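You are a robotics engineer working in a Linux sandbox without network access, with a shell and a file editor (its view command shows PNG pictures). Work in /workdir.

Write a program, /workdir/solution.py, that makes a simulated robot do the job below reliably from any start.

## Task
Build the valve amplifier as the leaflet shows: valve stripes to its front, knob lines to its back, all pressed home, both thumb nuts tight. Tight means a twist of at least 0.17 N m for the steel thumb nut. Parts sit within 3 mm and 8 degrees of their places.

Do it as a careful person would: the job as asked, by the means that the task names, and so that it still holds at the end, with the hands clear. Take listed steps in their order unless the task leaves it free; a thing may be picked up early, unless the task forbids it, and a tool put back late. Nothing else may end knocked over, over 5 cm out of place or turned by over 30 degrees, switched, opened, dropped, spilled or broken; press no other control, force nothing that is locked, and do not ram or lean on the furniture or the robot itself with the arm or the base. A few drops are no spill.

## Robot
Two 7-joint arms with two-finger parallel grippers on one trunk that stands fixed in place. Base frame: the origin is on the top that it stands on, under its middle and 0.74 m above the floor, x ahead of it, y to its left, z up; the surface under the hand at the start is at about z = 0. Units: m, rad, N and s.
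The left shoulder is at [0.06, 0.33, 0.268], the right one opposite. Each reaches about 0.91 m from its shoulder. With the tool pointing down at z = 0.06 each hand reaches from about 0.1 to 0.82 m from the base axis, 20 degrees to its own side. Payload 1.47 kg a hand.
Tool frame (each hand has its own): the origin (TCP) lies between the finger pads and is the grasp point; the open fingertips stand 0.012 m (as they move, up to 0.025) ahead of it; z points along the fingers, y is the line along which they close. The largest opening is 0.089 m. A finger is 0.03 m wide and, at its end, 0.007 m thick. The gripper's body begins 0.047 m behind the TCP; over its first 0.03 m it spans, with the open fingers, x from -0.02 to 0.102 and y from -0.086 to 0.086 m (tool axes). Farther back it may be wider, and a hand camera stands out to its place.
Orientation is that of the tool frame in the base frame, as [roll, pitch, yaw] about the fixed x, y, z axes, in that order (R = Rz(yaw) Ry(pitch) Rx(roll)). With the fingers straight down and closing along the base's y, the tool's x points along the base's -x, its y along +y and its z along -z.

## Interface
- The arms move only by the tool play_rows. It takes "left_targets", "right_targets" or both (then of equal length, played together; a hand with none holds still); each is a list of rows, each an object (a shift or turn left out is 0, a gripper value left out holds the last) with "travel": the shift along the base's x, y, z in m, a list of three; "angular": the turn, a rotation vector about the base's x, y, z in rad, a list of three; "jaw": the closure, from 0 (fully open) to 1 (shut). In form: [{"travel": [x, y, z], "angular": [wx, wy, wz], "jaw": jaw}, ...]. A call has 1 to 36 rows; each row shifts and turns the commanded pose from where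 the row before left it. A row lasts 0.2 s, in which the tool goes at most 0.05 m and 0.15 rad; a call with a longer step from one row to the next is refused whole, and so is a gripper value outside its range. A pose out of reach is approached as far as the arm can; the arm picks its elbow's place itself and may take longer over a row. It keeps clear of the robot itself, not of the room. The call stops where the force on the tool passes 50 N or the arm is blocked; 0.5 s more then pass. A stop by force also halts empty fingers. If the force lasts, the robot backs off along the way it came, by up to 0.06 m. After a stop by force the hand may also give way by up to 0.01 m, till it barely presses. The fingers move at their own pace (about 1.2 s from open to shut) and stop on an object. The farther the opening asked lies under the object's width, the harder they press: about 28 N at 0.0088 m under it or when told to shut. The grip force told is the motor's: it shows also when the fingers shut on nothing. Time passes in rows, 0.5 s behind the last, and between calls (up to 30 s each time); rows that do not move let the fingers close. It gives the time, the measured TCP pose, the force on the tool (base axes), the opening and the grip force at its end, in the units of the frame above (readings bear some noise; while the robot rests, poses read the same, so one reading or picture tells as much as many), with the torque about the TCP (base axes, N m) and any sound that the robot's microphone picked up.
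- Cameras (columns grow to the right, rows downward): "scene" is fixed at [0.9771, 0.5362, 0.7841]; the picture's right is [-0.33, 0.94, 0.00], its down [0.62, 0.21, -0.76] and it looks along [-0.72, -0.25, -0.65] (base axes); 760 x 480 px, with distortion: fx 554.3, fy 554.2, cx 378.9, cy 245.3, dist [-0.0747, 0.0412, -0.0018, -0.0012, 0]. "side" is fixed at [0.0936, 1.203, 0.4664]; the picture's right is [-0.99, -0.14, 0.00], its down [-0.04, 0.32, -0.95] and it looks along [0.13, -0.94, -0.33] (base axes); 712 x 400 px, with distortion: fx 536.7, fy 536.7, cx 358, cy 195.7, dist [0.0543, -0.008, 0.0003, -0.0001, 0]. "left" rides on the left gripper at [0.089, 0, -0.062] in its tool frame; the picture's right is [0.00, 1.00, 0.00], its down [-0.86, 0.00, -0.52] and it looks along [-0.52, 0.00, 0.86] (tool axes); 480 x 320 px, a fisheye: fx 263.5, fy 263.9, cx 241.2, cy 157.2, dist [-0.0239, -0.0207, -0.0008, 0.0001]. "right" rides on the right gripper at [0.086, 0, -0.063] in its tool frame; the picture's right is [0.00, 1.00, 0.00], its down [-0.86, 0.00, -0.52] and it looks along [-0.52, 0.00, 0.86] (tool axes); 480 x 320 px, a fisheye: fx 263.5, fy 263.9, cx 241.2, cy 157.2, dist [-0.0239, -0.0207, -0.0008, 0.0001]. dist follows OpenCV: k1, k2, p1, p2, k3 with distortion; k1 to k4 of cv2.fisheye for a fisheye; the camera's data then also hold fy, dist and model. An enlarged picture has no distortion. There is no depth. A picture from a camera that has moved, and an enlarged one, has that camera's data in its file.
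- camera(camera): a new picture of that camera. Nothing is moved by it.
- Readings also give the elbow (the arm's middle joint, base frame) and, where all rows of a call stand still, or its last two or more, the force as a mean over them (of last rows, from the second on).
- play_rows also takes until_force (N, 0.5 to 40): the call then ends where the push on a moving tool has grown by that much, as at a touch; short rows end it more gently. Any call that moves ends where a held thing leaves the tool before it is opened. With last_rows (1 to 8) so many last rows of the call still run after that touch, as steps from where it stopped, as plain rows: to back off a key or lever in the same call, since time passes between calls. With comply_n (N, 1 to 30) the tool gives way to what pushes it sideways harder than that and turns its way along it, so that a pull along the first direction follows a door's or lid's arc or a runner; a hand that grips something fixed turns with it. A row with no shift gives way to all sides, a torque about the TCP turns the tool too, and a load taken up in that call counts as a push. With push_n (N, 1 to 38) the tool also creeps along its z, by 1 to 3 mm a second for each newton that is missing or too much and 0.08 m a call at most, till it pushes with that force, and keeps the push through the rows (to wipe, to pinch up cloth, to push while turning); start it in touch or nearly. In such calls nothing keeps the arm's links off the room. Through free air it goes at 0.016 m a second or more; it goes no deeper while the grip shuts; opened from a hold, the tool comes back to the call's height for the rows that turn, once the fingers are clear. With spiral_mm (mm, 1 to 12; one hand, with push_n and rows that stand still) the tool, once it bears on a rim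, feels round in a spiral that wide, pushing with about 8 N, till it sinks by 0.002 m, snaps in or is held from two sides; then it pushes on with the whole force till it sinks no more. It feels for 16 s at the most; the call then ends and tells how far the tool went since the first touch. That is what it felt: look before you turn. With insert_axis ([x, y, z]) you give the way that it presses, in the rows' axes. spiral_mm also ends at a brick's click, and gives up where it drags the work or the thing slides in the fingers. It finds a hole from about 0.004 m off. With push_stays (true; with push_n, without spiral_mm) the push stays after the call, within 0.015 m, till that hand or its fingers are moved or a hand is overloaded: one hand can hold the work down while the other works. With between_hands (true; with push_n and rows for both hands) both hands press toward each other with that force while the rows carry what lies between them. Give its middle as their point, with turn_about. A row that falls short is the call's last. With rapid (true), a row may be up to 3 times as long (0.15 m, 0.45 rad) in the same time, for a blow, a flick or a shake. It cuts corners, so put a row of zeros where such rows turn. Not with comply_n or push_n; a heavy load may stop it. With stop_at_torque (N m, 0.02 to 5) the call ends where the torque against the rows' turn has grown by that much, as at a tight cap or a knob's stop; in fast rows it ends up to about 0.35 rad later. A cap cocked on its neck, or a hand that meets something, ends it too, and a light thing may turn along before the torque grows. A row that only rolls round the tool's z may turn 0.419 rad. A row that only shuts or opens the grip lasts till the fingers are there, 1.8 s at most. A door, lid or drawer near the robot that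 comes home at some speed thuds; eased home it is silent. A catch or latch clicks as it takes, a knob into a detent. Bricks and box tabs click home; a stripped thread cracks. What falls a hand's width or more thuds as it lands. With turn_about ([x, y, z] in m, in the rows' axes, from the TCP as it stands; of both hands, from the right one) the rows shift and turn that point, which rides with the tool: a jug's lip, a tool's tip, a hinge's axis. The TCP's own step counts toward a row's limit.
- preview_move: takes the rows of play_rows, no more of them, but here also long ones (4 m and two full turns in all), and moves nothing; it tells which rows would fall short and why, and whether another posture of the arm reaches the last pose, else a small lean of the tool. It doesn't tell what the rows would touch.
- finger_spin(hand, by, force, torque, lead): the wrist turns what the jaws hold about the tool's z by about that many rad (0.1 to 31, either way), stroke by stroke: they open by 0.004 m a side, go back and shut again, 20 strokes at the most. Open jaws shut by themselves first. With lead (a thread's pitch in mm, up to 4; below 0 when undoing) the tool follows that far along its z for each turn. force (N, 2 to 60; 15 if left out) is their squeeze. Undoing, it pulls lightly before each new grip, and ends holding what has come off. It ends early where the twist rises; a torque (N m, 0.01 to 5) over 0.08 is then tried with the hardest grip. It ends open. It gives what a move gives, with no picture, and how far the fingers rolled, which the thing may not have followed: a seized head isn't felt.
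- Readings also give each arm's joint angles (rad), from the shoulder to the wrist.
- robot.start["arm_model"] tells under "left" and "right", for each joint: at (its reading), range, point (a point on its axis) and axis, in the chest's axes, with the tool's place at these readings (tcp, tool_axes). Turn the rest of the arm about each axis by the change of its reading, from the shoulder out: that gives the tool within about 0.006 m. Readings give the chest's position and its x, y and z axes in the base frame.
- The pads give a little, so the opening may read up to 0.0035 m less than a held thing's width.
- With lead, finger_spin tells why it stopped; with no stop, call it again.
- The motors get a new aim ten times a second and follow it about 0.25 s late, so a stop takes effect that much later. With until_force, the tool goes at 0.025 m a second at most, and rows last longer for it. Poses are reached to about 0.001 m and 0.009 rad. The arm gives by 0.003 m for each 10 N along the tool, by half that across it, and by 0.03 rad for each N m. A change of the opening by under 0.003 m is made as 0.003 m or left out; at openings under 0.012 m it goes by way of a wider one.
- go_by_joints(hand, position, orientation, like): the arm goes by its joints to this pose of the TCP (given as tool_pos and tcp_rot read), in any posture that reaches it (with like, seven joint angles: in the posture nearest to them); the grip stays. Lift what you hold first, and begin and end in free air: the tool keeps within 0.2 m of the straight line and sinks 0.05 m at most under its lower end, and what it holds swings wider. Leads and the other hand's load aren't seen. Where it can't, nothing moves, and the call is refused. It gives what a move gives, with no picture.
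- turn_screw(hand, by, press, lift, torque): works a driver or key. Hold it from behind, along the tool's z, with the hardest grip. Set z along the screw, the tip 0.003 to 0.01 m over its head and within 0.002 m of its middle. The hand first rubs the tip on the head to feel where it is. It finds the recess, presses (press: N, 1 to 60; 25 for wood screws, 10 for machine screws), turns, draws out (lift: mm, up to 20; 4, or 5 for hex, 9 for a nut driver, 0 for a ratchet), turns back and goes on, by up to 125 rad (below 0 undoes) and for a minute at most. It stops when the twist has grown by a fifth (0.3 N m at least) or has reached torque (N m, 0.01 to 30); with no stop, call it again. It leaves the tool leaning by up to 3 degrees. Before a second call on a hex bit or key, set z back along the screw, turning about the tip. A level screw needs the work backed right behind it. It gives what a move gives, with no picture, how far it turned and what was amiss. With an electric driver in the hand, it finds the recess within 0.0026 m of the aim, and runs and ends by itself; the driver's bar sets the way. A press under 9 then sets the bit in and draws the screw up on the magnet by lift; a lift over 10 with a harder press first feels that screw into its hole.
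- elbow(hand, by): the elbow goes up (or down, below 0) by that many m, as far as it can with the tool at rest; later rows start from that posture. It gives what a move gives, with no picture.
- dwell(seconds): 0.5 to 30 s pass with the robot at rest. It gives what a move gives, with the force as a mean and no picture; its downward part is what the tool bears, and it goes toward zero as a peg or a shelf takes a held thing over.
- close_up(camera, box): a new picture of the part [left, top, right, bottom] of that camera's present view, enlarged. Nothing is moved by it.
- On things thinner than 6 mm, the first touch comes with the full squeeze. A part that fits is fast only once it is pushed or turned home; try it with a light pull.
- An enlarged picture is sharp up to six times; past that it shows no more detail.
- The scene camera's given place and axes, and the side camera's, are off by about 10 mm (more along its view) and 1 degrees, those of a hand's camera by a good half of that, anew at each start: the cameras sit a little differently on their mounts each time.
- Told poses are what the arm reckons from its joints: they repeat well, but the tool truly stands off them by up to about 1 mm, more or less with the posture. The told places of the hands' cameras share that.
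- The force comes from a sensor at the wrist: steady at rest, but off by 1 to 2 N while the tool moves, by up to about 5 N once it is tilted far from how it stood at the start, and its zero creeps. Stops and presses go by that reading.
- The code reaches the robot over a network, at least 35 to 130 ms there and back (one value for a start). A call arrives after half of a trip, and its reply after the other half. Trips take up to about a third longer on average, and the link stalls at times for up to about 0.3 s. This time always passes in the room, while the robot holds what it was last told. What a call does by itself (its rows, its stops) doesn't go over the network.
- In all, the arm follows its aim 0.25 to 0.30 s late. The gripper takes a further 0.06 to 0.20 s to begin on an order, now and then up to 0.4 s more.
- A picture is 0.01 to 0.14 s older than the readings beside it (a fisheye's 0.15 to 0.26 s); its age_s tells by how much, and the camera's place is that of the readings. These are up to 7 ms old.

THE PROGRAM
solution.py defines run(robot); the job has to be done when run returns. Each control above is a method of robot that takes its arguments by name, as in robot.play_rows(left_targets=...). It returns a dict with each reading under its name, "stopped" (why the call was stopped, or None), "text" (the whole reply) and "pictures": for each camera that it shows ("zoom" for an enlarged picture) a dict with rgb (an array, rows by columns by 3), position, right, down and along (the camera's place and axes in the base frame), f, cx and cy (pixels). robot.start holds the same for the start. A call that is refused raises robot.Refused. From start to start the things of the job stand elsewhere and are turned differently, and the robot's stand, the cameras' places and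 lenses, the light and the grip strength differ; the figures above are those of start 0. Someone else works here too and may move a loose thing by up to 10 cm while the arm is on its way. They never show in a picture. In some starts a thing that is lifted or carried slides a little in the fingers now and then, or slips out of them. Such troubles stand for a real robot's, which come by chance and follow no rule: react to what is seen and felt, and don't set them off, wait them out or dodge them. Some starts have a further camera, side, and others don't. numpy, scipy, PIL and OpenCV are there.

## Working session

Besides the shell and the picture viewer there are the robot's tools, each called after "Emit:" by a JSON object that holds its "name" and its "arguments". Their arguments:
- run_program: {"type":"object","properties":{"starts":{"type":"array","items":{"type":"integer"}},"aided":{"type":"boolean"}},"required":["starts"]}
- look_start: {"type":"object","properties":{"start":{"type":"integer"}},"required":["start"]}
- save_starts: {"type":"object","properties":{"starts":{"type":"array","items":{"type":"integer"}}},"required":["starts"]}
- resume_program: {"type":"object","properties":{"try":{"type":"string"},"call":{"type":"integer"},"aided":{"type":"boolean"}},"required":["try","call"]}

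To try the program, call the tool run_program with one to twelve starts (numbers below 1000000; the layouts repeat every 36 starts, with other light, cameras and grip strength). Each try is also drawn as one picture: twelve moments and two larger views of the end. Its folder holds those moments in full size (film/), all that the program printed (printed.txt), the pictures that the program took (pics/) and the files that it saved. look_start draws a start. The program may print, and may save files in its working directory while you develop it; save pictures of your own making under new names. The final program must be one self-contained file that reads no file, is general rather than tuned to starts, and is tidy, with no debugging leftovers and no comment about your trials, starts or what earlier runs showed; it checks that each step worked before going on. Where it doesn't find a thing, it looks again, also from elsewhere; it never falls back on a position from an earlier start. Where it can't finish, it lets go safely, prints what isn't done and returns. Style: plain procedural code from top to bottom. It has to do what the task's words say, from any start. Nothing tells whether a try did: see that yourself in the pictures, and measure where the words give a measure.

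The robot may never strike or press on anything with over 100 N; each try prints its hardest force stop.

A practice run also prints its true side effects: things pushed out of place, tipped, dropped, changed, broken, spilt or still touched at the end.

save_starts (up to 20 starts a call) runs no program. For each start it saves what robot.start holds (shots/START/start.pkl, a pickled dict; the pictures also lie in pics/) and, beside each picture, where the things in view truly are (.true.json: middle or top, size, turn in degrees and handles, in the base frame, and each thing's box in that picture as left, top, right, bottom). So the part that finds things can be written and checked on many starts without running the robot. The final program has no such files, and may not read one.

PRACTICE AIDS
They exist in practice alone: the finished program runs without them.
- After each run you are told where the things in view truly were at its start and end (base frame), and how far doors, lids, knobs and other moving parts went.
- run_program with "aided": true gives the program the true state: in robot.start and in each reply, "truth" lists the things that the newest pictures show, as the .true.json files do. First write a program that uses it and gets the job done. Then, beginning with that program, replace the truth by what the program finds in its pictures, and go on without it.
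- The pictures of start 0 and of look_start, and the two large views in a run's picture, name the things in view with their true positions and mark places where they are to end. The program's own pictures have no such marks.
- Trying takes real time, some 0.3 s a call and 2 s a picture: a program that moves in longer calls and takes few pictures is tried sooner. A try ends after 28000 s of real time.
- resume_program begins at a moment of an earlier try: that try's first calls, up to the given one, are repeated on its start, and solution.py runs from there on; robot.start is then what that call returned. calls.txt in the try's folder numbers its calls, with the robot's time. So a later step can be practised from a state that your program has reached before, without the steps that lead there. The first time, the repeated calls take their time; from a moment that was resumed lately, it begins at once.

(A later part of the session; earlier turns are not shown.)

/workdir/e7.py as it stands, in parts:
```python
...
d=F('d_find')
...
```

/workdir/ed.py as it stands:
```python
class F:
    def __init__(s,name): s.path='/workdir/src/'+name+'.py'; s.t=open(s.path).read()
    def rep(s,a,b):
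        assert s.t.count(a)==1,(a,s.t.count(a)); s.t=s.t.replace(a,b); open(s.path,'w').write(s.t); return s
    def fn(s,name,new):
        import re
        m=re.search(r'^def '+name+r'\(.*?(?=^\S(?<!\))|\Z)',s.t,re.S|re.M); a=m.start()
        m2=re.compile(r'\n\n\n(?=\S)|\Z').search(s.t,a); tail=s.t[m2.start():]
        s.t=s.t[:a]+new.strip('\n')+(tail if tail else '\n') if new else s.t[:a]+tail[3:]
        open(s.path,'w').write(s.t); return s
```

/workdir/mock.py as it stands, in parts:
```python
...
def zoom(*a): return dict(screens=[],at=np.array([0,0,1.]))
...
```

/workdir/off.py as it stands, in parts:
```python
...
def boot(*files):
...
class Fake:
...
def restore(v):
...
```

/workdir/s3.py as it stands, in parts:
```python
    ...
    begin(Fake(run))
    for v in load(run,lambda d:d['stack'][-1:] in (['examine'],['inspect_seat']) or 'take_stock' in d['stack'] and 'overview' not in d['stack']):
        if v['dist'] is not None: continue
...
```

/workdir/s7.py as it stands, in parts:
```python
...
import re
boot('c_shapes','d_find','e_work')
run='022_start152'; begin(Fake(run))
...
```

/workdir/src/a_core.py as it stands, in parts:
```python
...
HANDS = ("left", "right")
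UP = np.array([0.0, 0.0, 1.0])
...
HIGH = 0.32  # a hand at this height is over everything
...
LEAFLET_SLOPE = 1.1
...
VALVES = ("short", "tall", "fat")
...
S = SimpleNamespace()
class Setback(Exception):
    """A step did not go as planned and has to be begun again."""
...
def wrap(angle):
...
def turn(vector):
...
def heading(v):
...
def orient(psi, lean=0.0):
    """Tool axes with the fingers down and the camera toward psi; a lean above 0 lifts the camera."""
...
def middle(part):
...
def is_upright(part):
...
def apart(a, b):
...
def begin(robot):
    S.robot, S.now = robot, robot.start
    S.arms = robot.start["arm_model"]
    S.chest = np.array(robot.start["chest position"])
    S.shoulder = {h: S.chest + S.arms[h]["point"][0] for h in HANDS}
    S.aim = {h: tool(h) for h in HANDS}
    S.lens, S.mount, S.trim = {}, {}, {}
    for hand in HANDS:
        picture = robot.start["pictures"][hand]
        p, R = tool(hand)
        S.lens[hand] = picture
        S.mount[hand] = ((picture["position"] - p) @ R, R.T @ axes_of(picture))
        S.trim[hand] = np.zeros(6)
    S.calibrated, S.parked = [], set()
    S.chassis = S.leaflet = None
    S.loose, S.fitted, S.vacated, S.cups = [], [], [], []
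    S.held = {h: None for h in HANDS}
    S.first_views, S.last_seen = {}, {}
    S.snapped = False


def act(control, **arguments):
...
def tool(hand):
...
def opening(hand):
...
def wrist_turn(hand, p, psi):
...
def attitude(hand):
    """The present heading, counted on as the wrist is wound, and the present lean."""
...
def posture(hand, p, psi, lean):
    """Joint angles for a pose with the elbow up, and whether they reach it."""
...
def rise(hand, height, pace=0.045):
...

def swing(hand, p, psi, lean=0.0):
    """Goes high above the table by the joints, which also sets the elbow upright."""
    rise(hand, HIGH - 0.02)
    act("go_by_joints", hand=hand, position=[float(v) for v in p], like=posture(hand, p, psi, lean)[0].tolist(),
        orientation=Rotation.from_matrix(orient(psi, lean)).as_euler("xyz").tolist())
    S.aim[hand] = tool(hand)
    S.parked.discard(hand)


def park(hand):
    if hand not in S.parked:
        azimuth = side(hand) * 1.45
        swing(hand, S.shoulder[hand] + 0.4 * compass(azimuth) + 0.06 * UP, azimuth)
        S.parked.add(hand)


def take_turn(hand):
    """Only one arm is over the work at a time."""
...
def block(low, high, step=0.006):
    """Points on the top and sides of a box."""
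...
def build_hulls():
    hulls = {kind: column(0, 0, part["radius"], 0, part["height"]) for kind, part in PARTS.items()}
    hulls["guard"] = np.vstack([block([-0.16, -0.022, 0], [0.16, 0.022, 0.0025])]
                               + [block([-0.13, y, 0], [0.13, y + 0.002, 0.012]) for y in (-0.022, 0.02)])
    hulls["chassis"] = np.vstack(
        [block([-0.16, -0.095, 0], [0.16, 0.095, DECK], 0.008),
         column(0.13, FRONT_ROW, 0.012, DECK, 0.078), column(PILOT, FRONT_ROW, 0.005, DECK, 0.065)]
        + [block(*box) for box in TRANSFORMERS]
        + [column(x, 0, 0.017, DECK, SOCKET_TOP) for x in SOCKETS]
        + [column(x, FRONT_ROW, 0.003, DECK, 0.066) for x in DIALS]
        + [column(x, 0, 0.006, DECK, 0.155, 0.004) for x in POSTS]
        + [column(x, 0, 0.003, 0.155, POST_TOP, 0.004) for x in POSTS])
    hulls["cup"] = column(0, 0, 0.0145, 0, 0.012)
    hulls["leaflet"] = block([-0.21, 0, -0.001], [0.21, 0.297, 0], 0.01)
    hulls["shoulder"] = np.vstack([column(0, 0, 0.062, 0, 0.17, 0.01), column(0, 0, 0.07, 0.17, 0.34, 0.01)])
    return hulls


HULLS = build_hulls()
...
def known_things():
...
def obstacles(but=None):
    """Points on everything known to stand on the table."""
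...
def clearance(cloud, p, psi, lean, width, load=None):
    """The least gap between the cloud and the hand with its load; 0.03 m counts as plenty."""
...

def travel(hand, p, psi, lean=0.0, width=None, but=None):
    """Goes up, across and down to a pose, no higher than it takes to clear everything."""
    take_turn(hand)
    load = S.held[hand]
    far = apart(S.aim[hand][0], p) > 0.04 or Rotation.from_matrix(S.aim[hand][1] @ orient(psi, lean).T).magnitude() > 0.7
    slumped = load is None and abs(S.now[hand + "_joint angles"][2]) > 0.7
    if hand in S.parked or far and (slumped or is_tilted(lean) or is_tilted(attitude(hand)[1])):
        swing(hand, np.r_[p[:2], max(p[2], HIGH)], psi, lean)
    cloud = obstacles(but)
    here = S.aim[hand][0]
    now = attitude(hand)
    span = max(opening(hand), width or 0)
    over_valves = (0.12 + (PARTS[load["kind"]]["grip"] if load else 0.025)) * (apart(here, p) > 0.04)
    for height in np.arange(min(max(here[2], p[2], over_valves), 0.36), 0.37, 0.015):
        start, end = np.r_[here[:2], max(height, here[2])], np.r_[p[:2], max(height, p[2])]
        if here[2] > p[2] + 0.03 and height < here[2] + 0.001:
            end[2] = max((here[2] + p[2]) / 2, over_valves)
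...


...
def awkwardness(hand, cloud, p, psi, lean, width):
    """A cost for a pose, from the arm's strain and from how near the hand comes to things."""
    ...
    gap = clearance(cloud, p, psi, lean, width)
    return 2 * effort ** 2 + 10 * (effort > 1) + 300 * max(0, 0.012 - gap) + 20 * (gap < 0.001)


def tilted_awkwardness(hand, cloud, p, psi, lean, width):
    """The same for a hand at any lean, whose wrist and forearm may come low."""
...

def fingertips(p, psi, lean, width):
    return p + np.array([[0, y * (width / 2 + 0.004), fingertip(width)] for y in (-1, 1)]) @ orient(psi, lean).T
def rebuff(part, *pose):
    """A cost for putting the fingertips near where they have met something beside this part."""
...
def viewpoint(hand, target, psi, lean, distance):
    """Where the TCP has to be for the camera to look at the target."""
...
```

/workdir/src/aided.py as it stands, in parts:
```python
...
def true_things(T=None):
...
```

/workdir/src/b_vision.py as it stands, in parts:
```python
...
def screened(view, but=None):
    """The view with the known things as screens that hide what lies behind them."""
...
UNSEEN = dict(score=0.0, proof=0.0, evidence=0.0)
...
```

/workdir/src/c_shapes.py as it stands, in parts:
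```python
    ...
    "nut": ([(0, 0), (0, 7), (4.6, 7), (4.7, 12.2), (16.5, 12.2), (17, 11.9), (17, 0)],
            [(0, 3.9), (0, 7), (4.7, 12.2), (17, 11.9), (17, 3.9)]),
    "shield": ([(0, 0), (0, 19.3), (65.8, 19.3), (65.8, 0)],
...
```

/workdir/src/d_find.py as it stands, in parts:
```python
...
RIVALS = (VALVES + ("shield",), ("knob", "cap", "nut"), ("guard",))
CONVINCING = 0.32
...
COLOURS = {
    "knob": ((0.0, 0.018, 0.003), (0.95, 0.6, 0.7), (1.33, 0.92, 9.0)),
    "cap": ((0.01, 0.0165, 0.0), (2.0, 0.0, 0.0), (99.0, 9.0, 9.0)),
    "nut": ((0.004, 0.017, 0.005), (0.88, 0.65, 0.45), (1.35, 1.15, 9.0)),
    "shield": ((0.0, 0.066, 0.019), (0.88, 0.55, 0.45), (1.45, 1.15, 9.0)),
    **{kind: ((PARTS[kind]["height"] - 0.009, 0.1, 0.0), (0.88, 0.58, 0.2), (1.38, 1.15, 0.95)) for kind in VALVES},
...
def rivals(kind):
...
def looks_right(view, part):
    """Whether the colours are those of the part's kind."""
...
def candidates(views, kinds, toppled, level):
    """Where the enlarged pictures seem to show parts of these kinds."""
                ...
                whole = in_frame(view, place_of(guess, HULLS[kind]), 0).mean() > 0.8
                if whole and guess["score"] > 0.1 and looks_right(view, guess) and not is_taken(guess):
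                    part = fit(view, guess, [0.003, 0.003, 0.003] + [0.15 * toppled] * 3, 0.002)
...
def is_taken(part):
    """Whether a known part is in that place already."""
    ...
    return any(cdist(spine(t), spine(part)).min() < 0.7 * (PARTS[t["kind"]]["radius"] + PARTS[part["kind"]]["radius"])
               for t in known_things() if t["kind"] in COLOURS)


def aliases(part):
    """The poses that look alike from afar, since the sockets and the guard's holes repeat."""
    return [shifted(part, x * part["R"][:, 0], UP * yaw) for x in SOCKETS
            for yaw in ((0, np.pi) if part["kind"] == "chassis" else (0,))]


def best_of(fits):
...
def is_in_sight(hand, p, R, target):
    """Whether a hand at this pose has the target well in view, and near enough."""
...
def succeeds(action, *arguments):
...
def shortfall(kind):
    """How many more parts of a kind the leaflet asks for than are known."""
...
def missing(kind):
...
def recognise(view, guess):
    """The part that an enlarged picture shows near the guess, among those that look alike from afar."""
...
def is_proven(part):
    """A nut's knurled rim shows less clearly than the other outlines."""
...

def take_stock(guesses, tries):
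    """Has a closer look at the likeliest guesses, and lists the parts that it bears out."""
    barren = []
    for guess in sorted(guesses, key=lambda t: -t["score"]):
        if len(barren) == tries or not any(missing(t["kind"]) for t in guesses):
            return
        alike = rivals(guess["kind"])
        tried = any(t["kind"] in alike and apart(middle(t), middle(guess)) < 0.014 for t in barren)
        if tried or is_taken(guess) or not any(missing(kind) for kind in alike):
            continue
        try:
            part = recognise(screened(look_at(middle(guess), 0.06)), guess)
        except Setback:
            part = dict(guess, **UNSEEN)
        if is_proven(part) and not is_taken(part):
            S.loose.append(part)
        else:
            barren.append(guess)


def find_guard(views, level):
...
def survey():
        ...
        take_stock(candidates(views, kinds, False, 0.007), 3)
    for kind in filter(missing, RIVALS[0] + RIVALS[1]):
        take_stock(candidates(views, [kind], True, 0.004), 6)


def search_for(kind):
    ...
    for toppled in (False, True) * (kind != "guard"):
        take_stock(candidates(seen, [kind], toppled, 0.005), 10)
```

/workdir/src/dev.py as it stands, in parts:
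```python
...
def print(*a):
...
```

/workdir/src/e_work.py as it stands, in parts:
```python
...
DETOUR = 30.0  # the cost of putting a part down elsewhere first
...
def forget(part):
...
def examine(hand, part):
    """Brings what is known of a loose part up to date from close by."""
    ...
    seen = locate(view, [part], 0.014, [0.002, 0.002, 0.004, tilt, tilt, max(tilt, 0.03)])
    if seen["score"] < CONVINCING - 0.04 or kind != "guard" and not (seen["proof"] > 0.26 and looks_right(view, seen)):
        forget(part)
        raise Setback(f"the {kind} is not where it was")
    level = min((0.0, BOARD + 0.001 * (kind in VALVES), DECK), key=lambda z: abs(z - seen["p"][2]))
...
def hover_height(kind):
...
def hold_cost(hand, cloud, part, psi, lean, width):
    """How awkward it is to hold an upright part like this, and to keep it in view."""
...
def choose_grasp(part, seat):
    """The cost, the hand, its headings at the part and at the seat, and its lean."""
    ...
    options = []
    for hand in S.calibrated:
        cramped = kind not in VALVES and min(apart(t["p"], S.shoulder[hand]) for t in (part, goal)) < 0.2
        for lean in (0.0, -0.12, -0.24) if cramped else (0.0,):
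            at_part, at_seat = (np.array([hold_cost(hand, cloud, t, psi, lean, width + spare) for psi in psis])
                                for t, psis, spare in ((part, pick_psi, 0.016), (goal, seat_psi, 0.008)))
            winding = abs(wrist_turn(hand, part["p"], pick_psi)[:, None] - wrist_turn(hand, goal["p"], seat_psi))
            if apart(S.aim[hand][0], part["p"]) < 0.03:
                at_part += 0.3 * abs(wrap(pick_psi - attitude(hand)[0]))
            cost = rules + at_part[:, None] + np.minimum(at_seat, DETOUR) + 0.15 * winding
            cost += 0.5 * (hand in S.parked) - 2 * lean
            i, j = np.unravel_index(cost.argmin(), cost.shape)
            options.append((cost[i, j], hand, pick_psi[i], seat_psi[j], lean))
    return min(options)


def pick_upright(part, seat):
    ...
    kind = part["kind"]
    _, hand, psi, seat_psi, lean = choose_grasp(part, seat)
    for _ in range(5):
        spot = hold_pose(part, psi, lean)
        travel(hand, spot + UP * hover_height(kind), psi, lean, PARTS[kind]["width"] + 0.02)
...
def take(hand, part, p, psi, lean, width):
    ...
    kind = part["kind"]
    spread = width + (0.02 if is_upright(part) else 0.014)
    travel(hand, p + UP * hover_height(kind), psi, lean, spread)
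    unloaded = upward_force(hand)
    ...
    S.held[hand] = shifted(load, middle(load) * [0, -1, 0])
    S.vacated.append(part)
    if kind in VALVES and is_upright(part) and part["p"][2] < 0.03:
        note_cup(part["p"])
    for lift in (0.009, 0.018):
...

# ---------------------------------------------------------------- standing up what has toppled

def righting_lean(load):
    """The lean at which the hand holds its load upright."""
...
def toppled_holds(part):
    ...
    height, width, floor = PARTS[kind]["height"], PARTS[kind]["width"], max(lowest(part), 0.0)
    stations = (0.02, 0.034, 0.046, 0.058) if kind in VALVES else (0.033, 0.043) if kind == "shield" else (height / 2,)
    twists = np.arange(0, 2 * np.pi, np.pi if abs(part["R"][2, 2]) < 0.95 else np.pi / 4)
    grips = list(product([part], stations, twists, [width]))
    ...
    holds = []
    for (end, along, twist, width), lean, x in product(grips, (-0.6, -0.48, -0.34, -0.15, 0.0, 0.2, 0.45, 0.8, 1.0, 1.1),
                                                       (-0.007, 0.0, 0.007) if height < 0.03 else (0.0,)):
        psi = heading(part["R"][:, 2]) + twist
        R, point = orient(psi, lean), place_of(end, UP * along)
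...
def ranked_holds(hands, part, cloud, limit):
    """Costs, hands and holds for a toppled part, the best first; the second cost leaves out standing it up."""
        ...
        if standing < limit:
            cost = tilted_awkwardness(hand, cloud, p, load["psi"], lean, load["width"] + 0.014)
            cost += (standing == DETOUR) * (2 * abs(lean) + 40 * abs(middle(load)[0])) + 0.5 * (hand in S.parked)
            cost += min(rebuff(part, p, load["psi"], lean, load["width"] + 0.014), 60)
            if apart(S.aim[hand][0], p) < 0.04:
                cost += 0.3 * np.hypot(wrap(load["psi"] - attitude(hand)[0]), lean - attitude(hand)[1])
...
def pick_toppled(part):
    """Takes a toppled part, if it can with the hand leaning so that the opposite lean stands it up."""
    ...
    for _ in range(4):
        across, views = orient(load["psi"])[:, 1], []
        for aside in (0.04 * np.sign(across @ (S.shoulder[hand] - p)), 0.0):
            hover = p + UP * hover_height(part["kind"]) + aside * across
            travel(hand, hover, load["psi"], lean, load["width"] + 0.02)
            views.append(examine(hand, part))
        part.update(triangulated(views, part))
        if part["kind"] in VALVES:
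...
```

View /workdir/v/a.png

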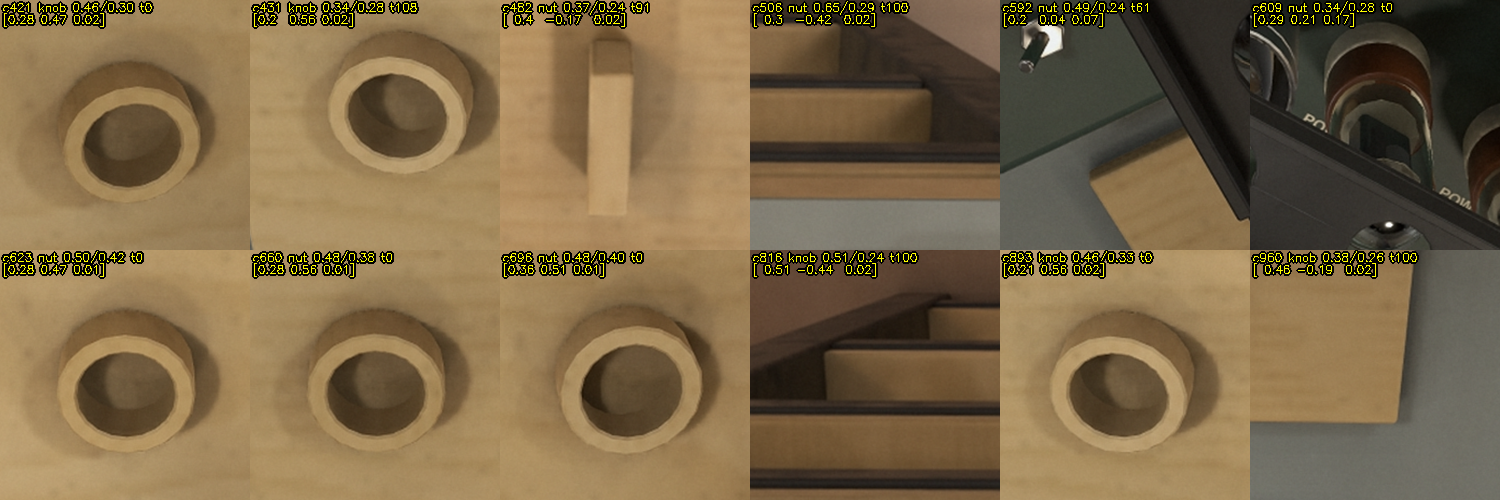

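```bash
cd /workdir && cat > /tmp/e.py <<'E'
from ed import F
A=F('a_core')
A.rep('''    hulls["leaflet"] = block([-0.21, 0, -0.001], [0.21, 0.297, 0], 0.01)
''','''    slope = turn([LEAFLET_SLOPE, 0, 0])
    face = block([-0.21, 0, -0.001], [0.21, 0.297, 0], 0.01)
    border = face[(abs(face[:, 0]) == 0.21) | (face[:, 1] == 0.297)] @ slope.T
    hulls["leaflet"] = np.vstack([face] + [border * [1, 1, share] @ slope for share in np.arange(0, 1, 0.06)])
''')
A.rep('''    S.loose, S.fitted, S.vacated, S.cups = [], [], [], []''','''    S.loose, S.fitted, S.vacated, S.cups, S.barren = [], [], [], [], []''')
A.fn('swing','''
def swing(hand, p, psi, lean=0.0):
    """Goes high above the table by the joints, which also sets the elbow upright."""
    goal = dict(position=[float(v) for v in p], like=posture(hand, p, psi, lean)[0].tolist(),
                orientation=Rotation.from_matrix(orient(psi, lean)).as_euler("xyz").tolist())
    for height in (HIGH - 0.02, HIGH, HIGH + 0.02):
        rise(hand, height)
        try:
            act("go_by_joints", hand=hand, **goal)
        except Setback:
            continue
        S.aim[hand] = tool(hand)
        S.parked.discard(hand)
        return
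    raise Setback(f"the {hand} arm finds no way there")
''')
A.rep('''def travel(hand, p, psi, lean=0.0, width=None, but=None):
    """Goes up, across and down to a pose, no higher than it takes to clear everything."""
    take_turn(hand)
    load = S.held[hand]
    far = apart(S.aim[hand][0], p) > 0.04 or Rotation.from_matrix(S.aim[hand][1] @ orient(psi, lean).T).magnitude() > 0.7
''','''def travel(hand, p, psi, lean=0.0, width=None):
    """Goes up, across and down to a pose, no higher than it takes to clear everything."""
    cloud, load = obstacles(), S.held[hand]
    if clearance(cloud, p, psi, lean, opening(hand) if width is None else width, load) < -0.002:
        raise Setback(f"there is no room for the {hand} hand")
    take_turn(hand)
    twist = Rotation.from_matrix(S.aim[hand][1] @ orient(psi, lean).T).magnitude()
    far = apart(S.aim[hand][0], p) > 0.045 or twist > 0.7
''')
A.rep('''    cloud = obstacles(but)
    here = S.aim[hand][0]
    now = attitude(hand)
''','''    here, now = S.aim[hand][0], attitude(hand)
''')
A.rep('''* (apart(here, p) > 0.04)''','''* (apart(here, p) > 0.045)''')
A.rep('''300 * max(0, 0.012 - gap) + 20 * (gap < 0.001)''','''300 * max(0, 0.012 - gap) + 100 * (gap < 0.001)''')
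A.rep('''def fingertips(p, psi, lean, width):''','''def best_spread(cloud, p, psi, lean, width):
    """The opening that keeps the fingers farthest from both a part this wide and its neighbours."""
    return max(width + np.array([0.02, 0.014, 0.008]), key=lambda spread: clearance(cloud, p, psi, lean, spread))


def fingertips(p, psi, lean, width):''')

C=F('c_shapes')
C.rep("(17, 11.9), (17, 3.9)]","(17, 11.9), (16.7, 3.4)]")

D=F('d_find')
D.rep('''               for t in known_things() if t["kind"] in COLOURS)
''','''               for t in known_things() if t["kind"] in COLOURS)


def is_ruled_out(part):
    """Whether it is known that no such part is there."""
    cups = [cup["p"] for cup in S.cups if part["kind"] not in VALVES]
    barren = [middle(t) for t in S.barren if t["kind"] in rivals(part["kind"])]
    return is_taken(part) or any(apart(p, middle(part)) < 0.014 for p in cups + barren)
''')
D.rep('''looks_right(view, guess) and not is_taken(guess):''','''looks_right(view, guess) and not is_ruled_out(guess):''')
D.fn('look_at','''
def look_at(points, margin, anew=False):
    """An enlarged picture of some points, from where a hand is or, if need be or anew, from elsewhere."""
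    target = np.atleast_2d(points).mean(0)
    hands = S.calibrated or HANDS
    for hand in hands:
        if hand not in S.parked and not anew and is_in_sight(hand, *tool(hand), target):
            return zoom(hand, points, margin)
    cloud, options = obstacles(), []
    for hand, psi, lean in product(hands, np.radians(np.arange(0, 360, 30)), (0.0, 0.22, 0.45)):
        p = viewpoint(hand, target, psi, lean, 0.28 if anew else 0.38)
        detour = 0.3 * abs(abs(wrap(psi - attitude(hand)[0])) - 1.5 * anew) + (hand in S.parked)
        blind = not is_in_sight(hand, p, orient(psi, lean), target)
        options.append((awkwardness(hand, cloud, p, psi, lean, 0.0) + detour + 5 * blind, hand, psi, lean, p))
    for cost, hand, psi, lean, p in sorted(options, key=lambda option: option[0])[:3]:
        if cost < 20 and succeeds(travel, hand, p, psi, lean, 0.0):
            return zoom(hand, points, margin)
    raise Setback("no hand gets a view of that place")
''')
D.fn('take_stock','''
def take_stock(guesses, tries):
    """Has a closer look at the likeliest guesses, and lists the parts that it bears out."""
    for guess in sorted(guesses, key=lambda t: -t["score"]):
        if tries == 0 or not any(missing(t["kind"]) for t in guesses):
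            return
        if is_ruled_out(guess) or not any(missing(kind) for kind in rivals(guess["kind"])):
            continue
        try:
            part = recognise(screened(look_at(middle(guess), 0.06)), guess)
            if 0.55 * CONVINCING < part["proof"] < CONVINCING:
                part = recognise(screened(look_at(middle(part), 0.05, True)), part)
        except Setback:
            part = dict(guess, **UNSEEN)
        if is_proven(part) and not is_taken(part):
            S.loose.append(part)
        else:
            S.barren.append(guess)
            tries -= 1
''')
D.rep('''    for kind in filter(missing, RIVALS[0] + RIVALS[1]):
        take_stock(candidates(views, [kind], True, 0.004), 6)
''','''    for kind in filter(missing, RIVALS[0] + RIVALS[1]):
        take_stock(candidates(views, [kind], True, 0.004), 6)
    S.barren = []
''')
D.rep('''        take_stock(candidates(seen, [kind], toppled, 0.005), 10)
''','''        take_stock(candidates(seen, [kind], toppled, 0.005), 10)
    if shortfall(kind) == lacking:
        S.barren = []
''')

E=F('e_work')
E.rep('''not (seen["proof"] > 0.26 and looks_right(view, seen)):
        forget(part)
''','''not (seen["proof"] > 0.19 and looks_right(view, seen)):
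        forget(part)
        S.barren.append(part)
''')
E.rep('''    S.vacated.append(part)
    if kind in VALVES and''','''    S.vacated.append(part)
    S.barren = []
    if kind in VALVES and''')
E.rep('''    spread = width + (0.02 if is_upright(part) else 0.014)
''','''    spread = best_spread(obstacles(), p, psi, lean, width)
''')
E.rep('''    for hand in S.calibrated:
        cramped = kind not in VALVES and min(apart(t["p"], S.shoulder[hand]) for t in (part, goal)) < 0.2
        for lean in (0.0, -0.12, -0.24) if cramped else (0.0,):
            at_part, at_seat = (np.array([hold_cost(hand, cloud, t, psi, lean, width + spare) for psi in psis])
                                for t, psis, spare in ((part, pick_psi, 0.016), (goal, seat_psi, 0.008)))
            winding = abs(wrist_turn(hand, part["p"], pick_psi)[:, None] - wrist_turn(hand, goal["p"], seat_psi))
            if apart(S.aim[hand][0], part["p"]) < 0.03:
                at_part += 0.3 * abs(wrap(pick_psi - attitude(hand)[0]))
            cost = rules + at_part[:, None] + np.minimum(at_seat, DETOUR) + 0.15 * winding
            cost += 0.5 * (hand in S.parked) - 2 * lean
            i, j = np.unravel_index(cost.argmin(), cost.shape)
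            options.append((cost[i, j], hand, pick_psi[i], seat_psi[j], lean))
    return min(options)
''','''    for lean, hand in product((0.0, -0.12, -0.24, 0.2, 0.4), S.calibrated):
        leaning = abs(lean) * (2 if kind == "knob" and lean < 0 else 12)
        if options and min(options)[0] < 1.5 + leaning:
            continue
        at_part, at_seat = (np.array([hold_cost(hand, cloud, t, psi, lean, width + spare) for psi in psis])
                            for t, psis, spare in ((part, pick_psi, 0.016), (goal, seat_psi, 0.008)))
        winding = abs(wrist_turn(hand, part["p"], pick_psi)[:, None] - wrist_turn(hand, goal["p"], seat_psi))
        if apart(S.aim[hand][0], part["p"]) < 0.03:
            at_part += 0.3 * abs(wrap(pick_psi - attitude(hand)[0]))
        cost = rules + at_part[:, None] + np.minimum(at_seat, DETOUR) + 0.15 * winding
        i, j = np.unravel_index(cost.argmin(), cost.shape)
        options.append((cost[i, j] + leaning + 0.5 * (hand in S.parked), hand, pick_psi[i], seat_psi[j], lean))
    return min(options)
''')
E.rep('''    _, hand, psi, seat_psi, lean = choose_grasp(part, seat)
    for _ in range(5):
        spot''','''    cost, hand, psi, seat_psi, lean = choose_grasp(part, seat)
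    for _ in range(5):
        if cost >= 100:
            return pick_toppled(part)
        spot''')
E.rep('''        _, hand, psi, seat_psi, lean = choose_grasp(part, seat)
        same_view = hand == viewer and (kind not in VALVES or abs(wrap(psi - attitude(hand)[0])) < 0.6)
        if same_view and apart''','''        cost, hand, psi, seat_psi, lean = choose_grasp(part, seat)
        same_view = hand == viewer and (kind not in VALVES or abs(wrap(psi - attitude(hand)[0])) < 0.6)
        if cost < 100 and same_view and apart''')
E.rep('''    stations = (0.02, 0.034, 0.046, 0.058) if kind in VALVES else (0.033, 0.043) if kind == "shield" else (height / 2,)
''','''    stations = (0.033, 0.043) if kind == "shield" else (height / 2,)
    if kind in VALVES:
        stations = np.arange(0.018, height - 0.012, 0.007)
''')
E.rep('''    for (end, along, twist, width), lean, x in product(grips, (-0.6, -0.48, -0.34, -0.15, 0.0, 0.2, 0.45, 0.8, 1.0, 1.1),
                                                       (-0.007, 0.0, 0.007) if height < 0.03 else (0.0,)):
''','''    for (end, along, twist, width), lean, x in product(grips, LEANS, (-0.007, 0.0, 0.007) if height < 0.03 else (0.0,)):
''')
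E.rep('''def righting_lean(load):''','''LEANS = (-0.6, -0.48, -0.34, -0.15, 0.0, 0.2, 0.45, 0.8, 1.0, 1.1)


def righting_lean(load):''')
E.rep('''what has toppled

LEANS''','''what has toppled

LEANS''')
E.rep('''            cost = tilted_awkwardness(hand, cloud, p, load["psi"], lean, load["width"] + 0.014)
            cost += (standing == DETOUR) * (2 * abs(lean) + 40 * abs(middle(load)[0])) + 0.5 * (hand in S.parked)
            cost += min(rebuff(part, p, load["psi"], lean, load["width"] + 0.014), 60)
''','''            pose = (p, load["psi"], lean, best_spread(cloud, p, load["psi"], lean, load["width"]))
            cost = tilted_awkwardness(hand, cloud, *pose) + min(rebuff(part, *pose), 60) + 0.5 * (hand in S.parked)
            cost += (standing == DETOUR) * 2 * abs(lean) + 40 * max(0, abs(middle(load)[0]) - 0.012)
''')
E.rep('''        across, views = orient(load["psi"])[:, 1], []
        for aside in (0.04 * np.sign(across @ (S.shoulder[hand] - p)), 0.0):
            hover = p + UP * hover_height(part["kind"]) + aside * across
            travel(hand, hover, load["psi"], lean, load["width"] + 0.02)
            views.append(examine(hand, part))
''','''        hover, pose, cloud = p + UP * hover_height(part["kind"]), (load["psi"], lean, load["width"] + 0.02), obstacles()
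        aside = min((hover + orient(load["psi"]) @ [0, y, -up] for up in (0.0, 0.04) for y in (-0.04, 0.04)),
                    key=lambda q: tilted_awkwardness(hand, cloud, q, *pose) + q[2])
        views = [examine(hand, part) for q in (aside, hover) if succeeds(travel, hand, q, *pose)]
''')
E
python /tmp/e.py && cat > s8.py <<'E'
from off import *
boot('c_shapes','d_find','e_work')
run='022_start160'; begin(Fake(run))
v=load(run,lambda d:d['call']==433)[0]; v=restore(v); S.parked={'right'}
part=[t for t in true_things(v['truth']) if t['kind']=='tall' and t['tilt']>30][0]
seen=recognise(screened(v),dict(part,level=.005)); print(seen['p'],np.degrees(heading(seen['R'][:,2])),[c['p'].round(3) for c in S.cups])
S.loose.append(seen)
t=time.time(); H=ranked_holds(S.calibrated,seen,obstacles(),100); print(time.time()-t)
for c,_,h,p,lean,ld in H[:8]: print(round(c,1),h,p.round(3),lean,np.degrees(ld['psi']).round(),middle(ld).round(3),best_spread(obstacles(),p,ld['psi'],lean,ld['width']))
print(len(HULLS['leaflet']),len(obstacles()))
E
python s8.py
```

```text
[0.26556135 0.54523491 0.0232674 ] -142.12073083425915 [array([0.215, 0.455, 0.01 ]), array([0.361, 0.499, 0.01 ]), array([0.216, 0.545, 0.009]), array([0.291, 0.545, 0.01 ])]
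3.2693729400634766
5046 23221
```

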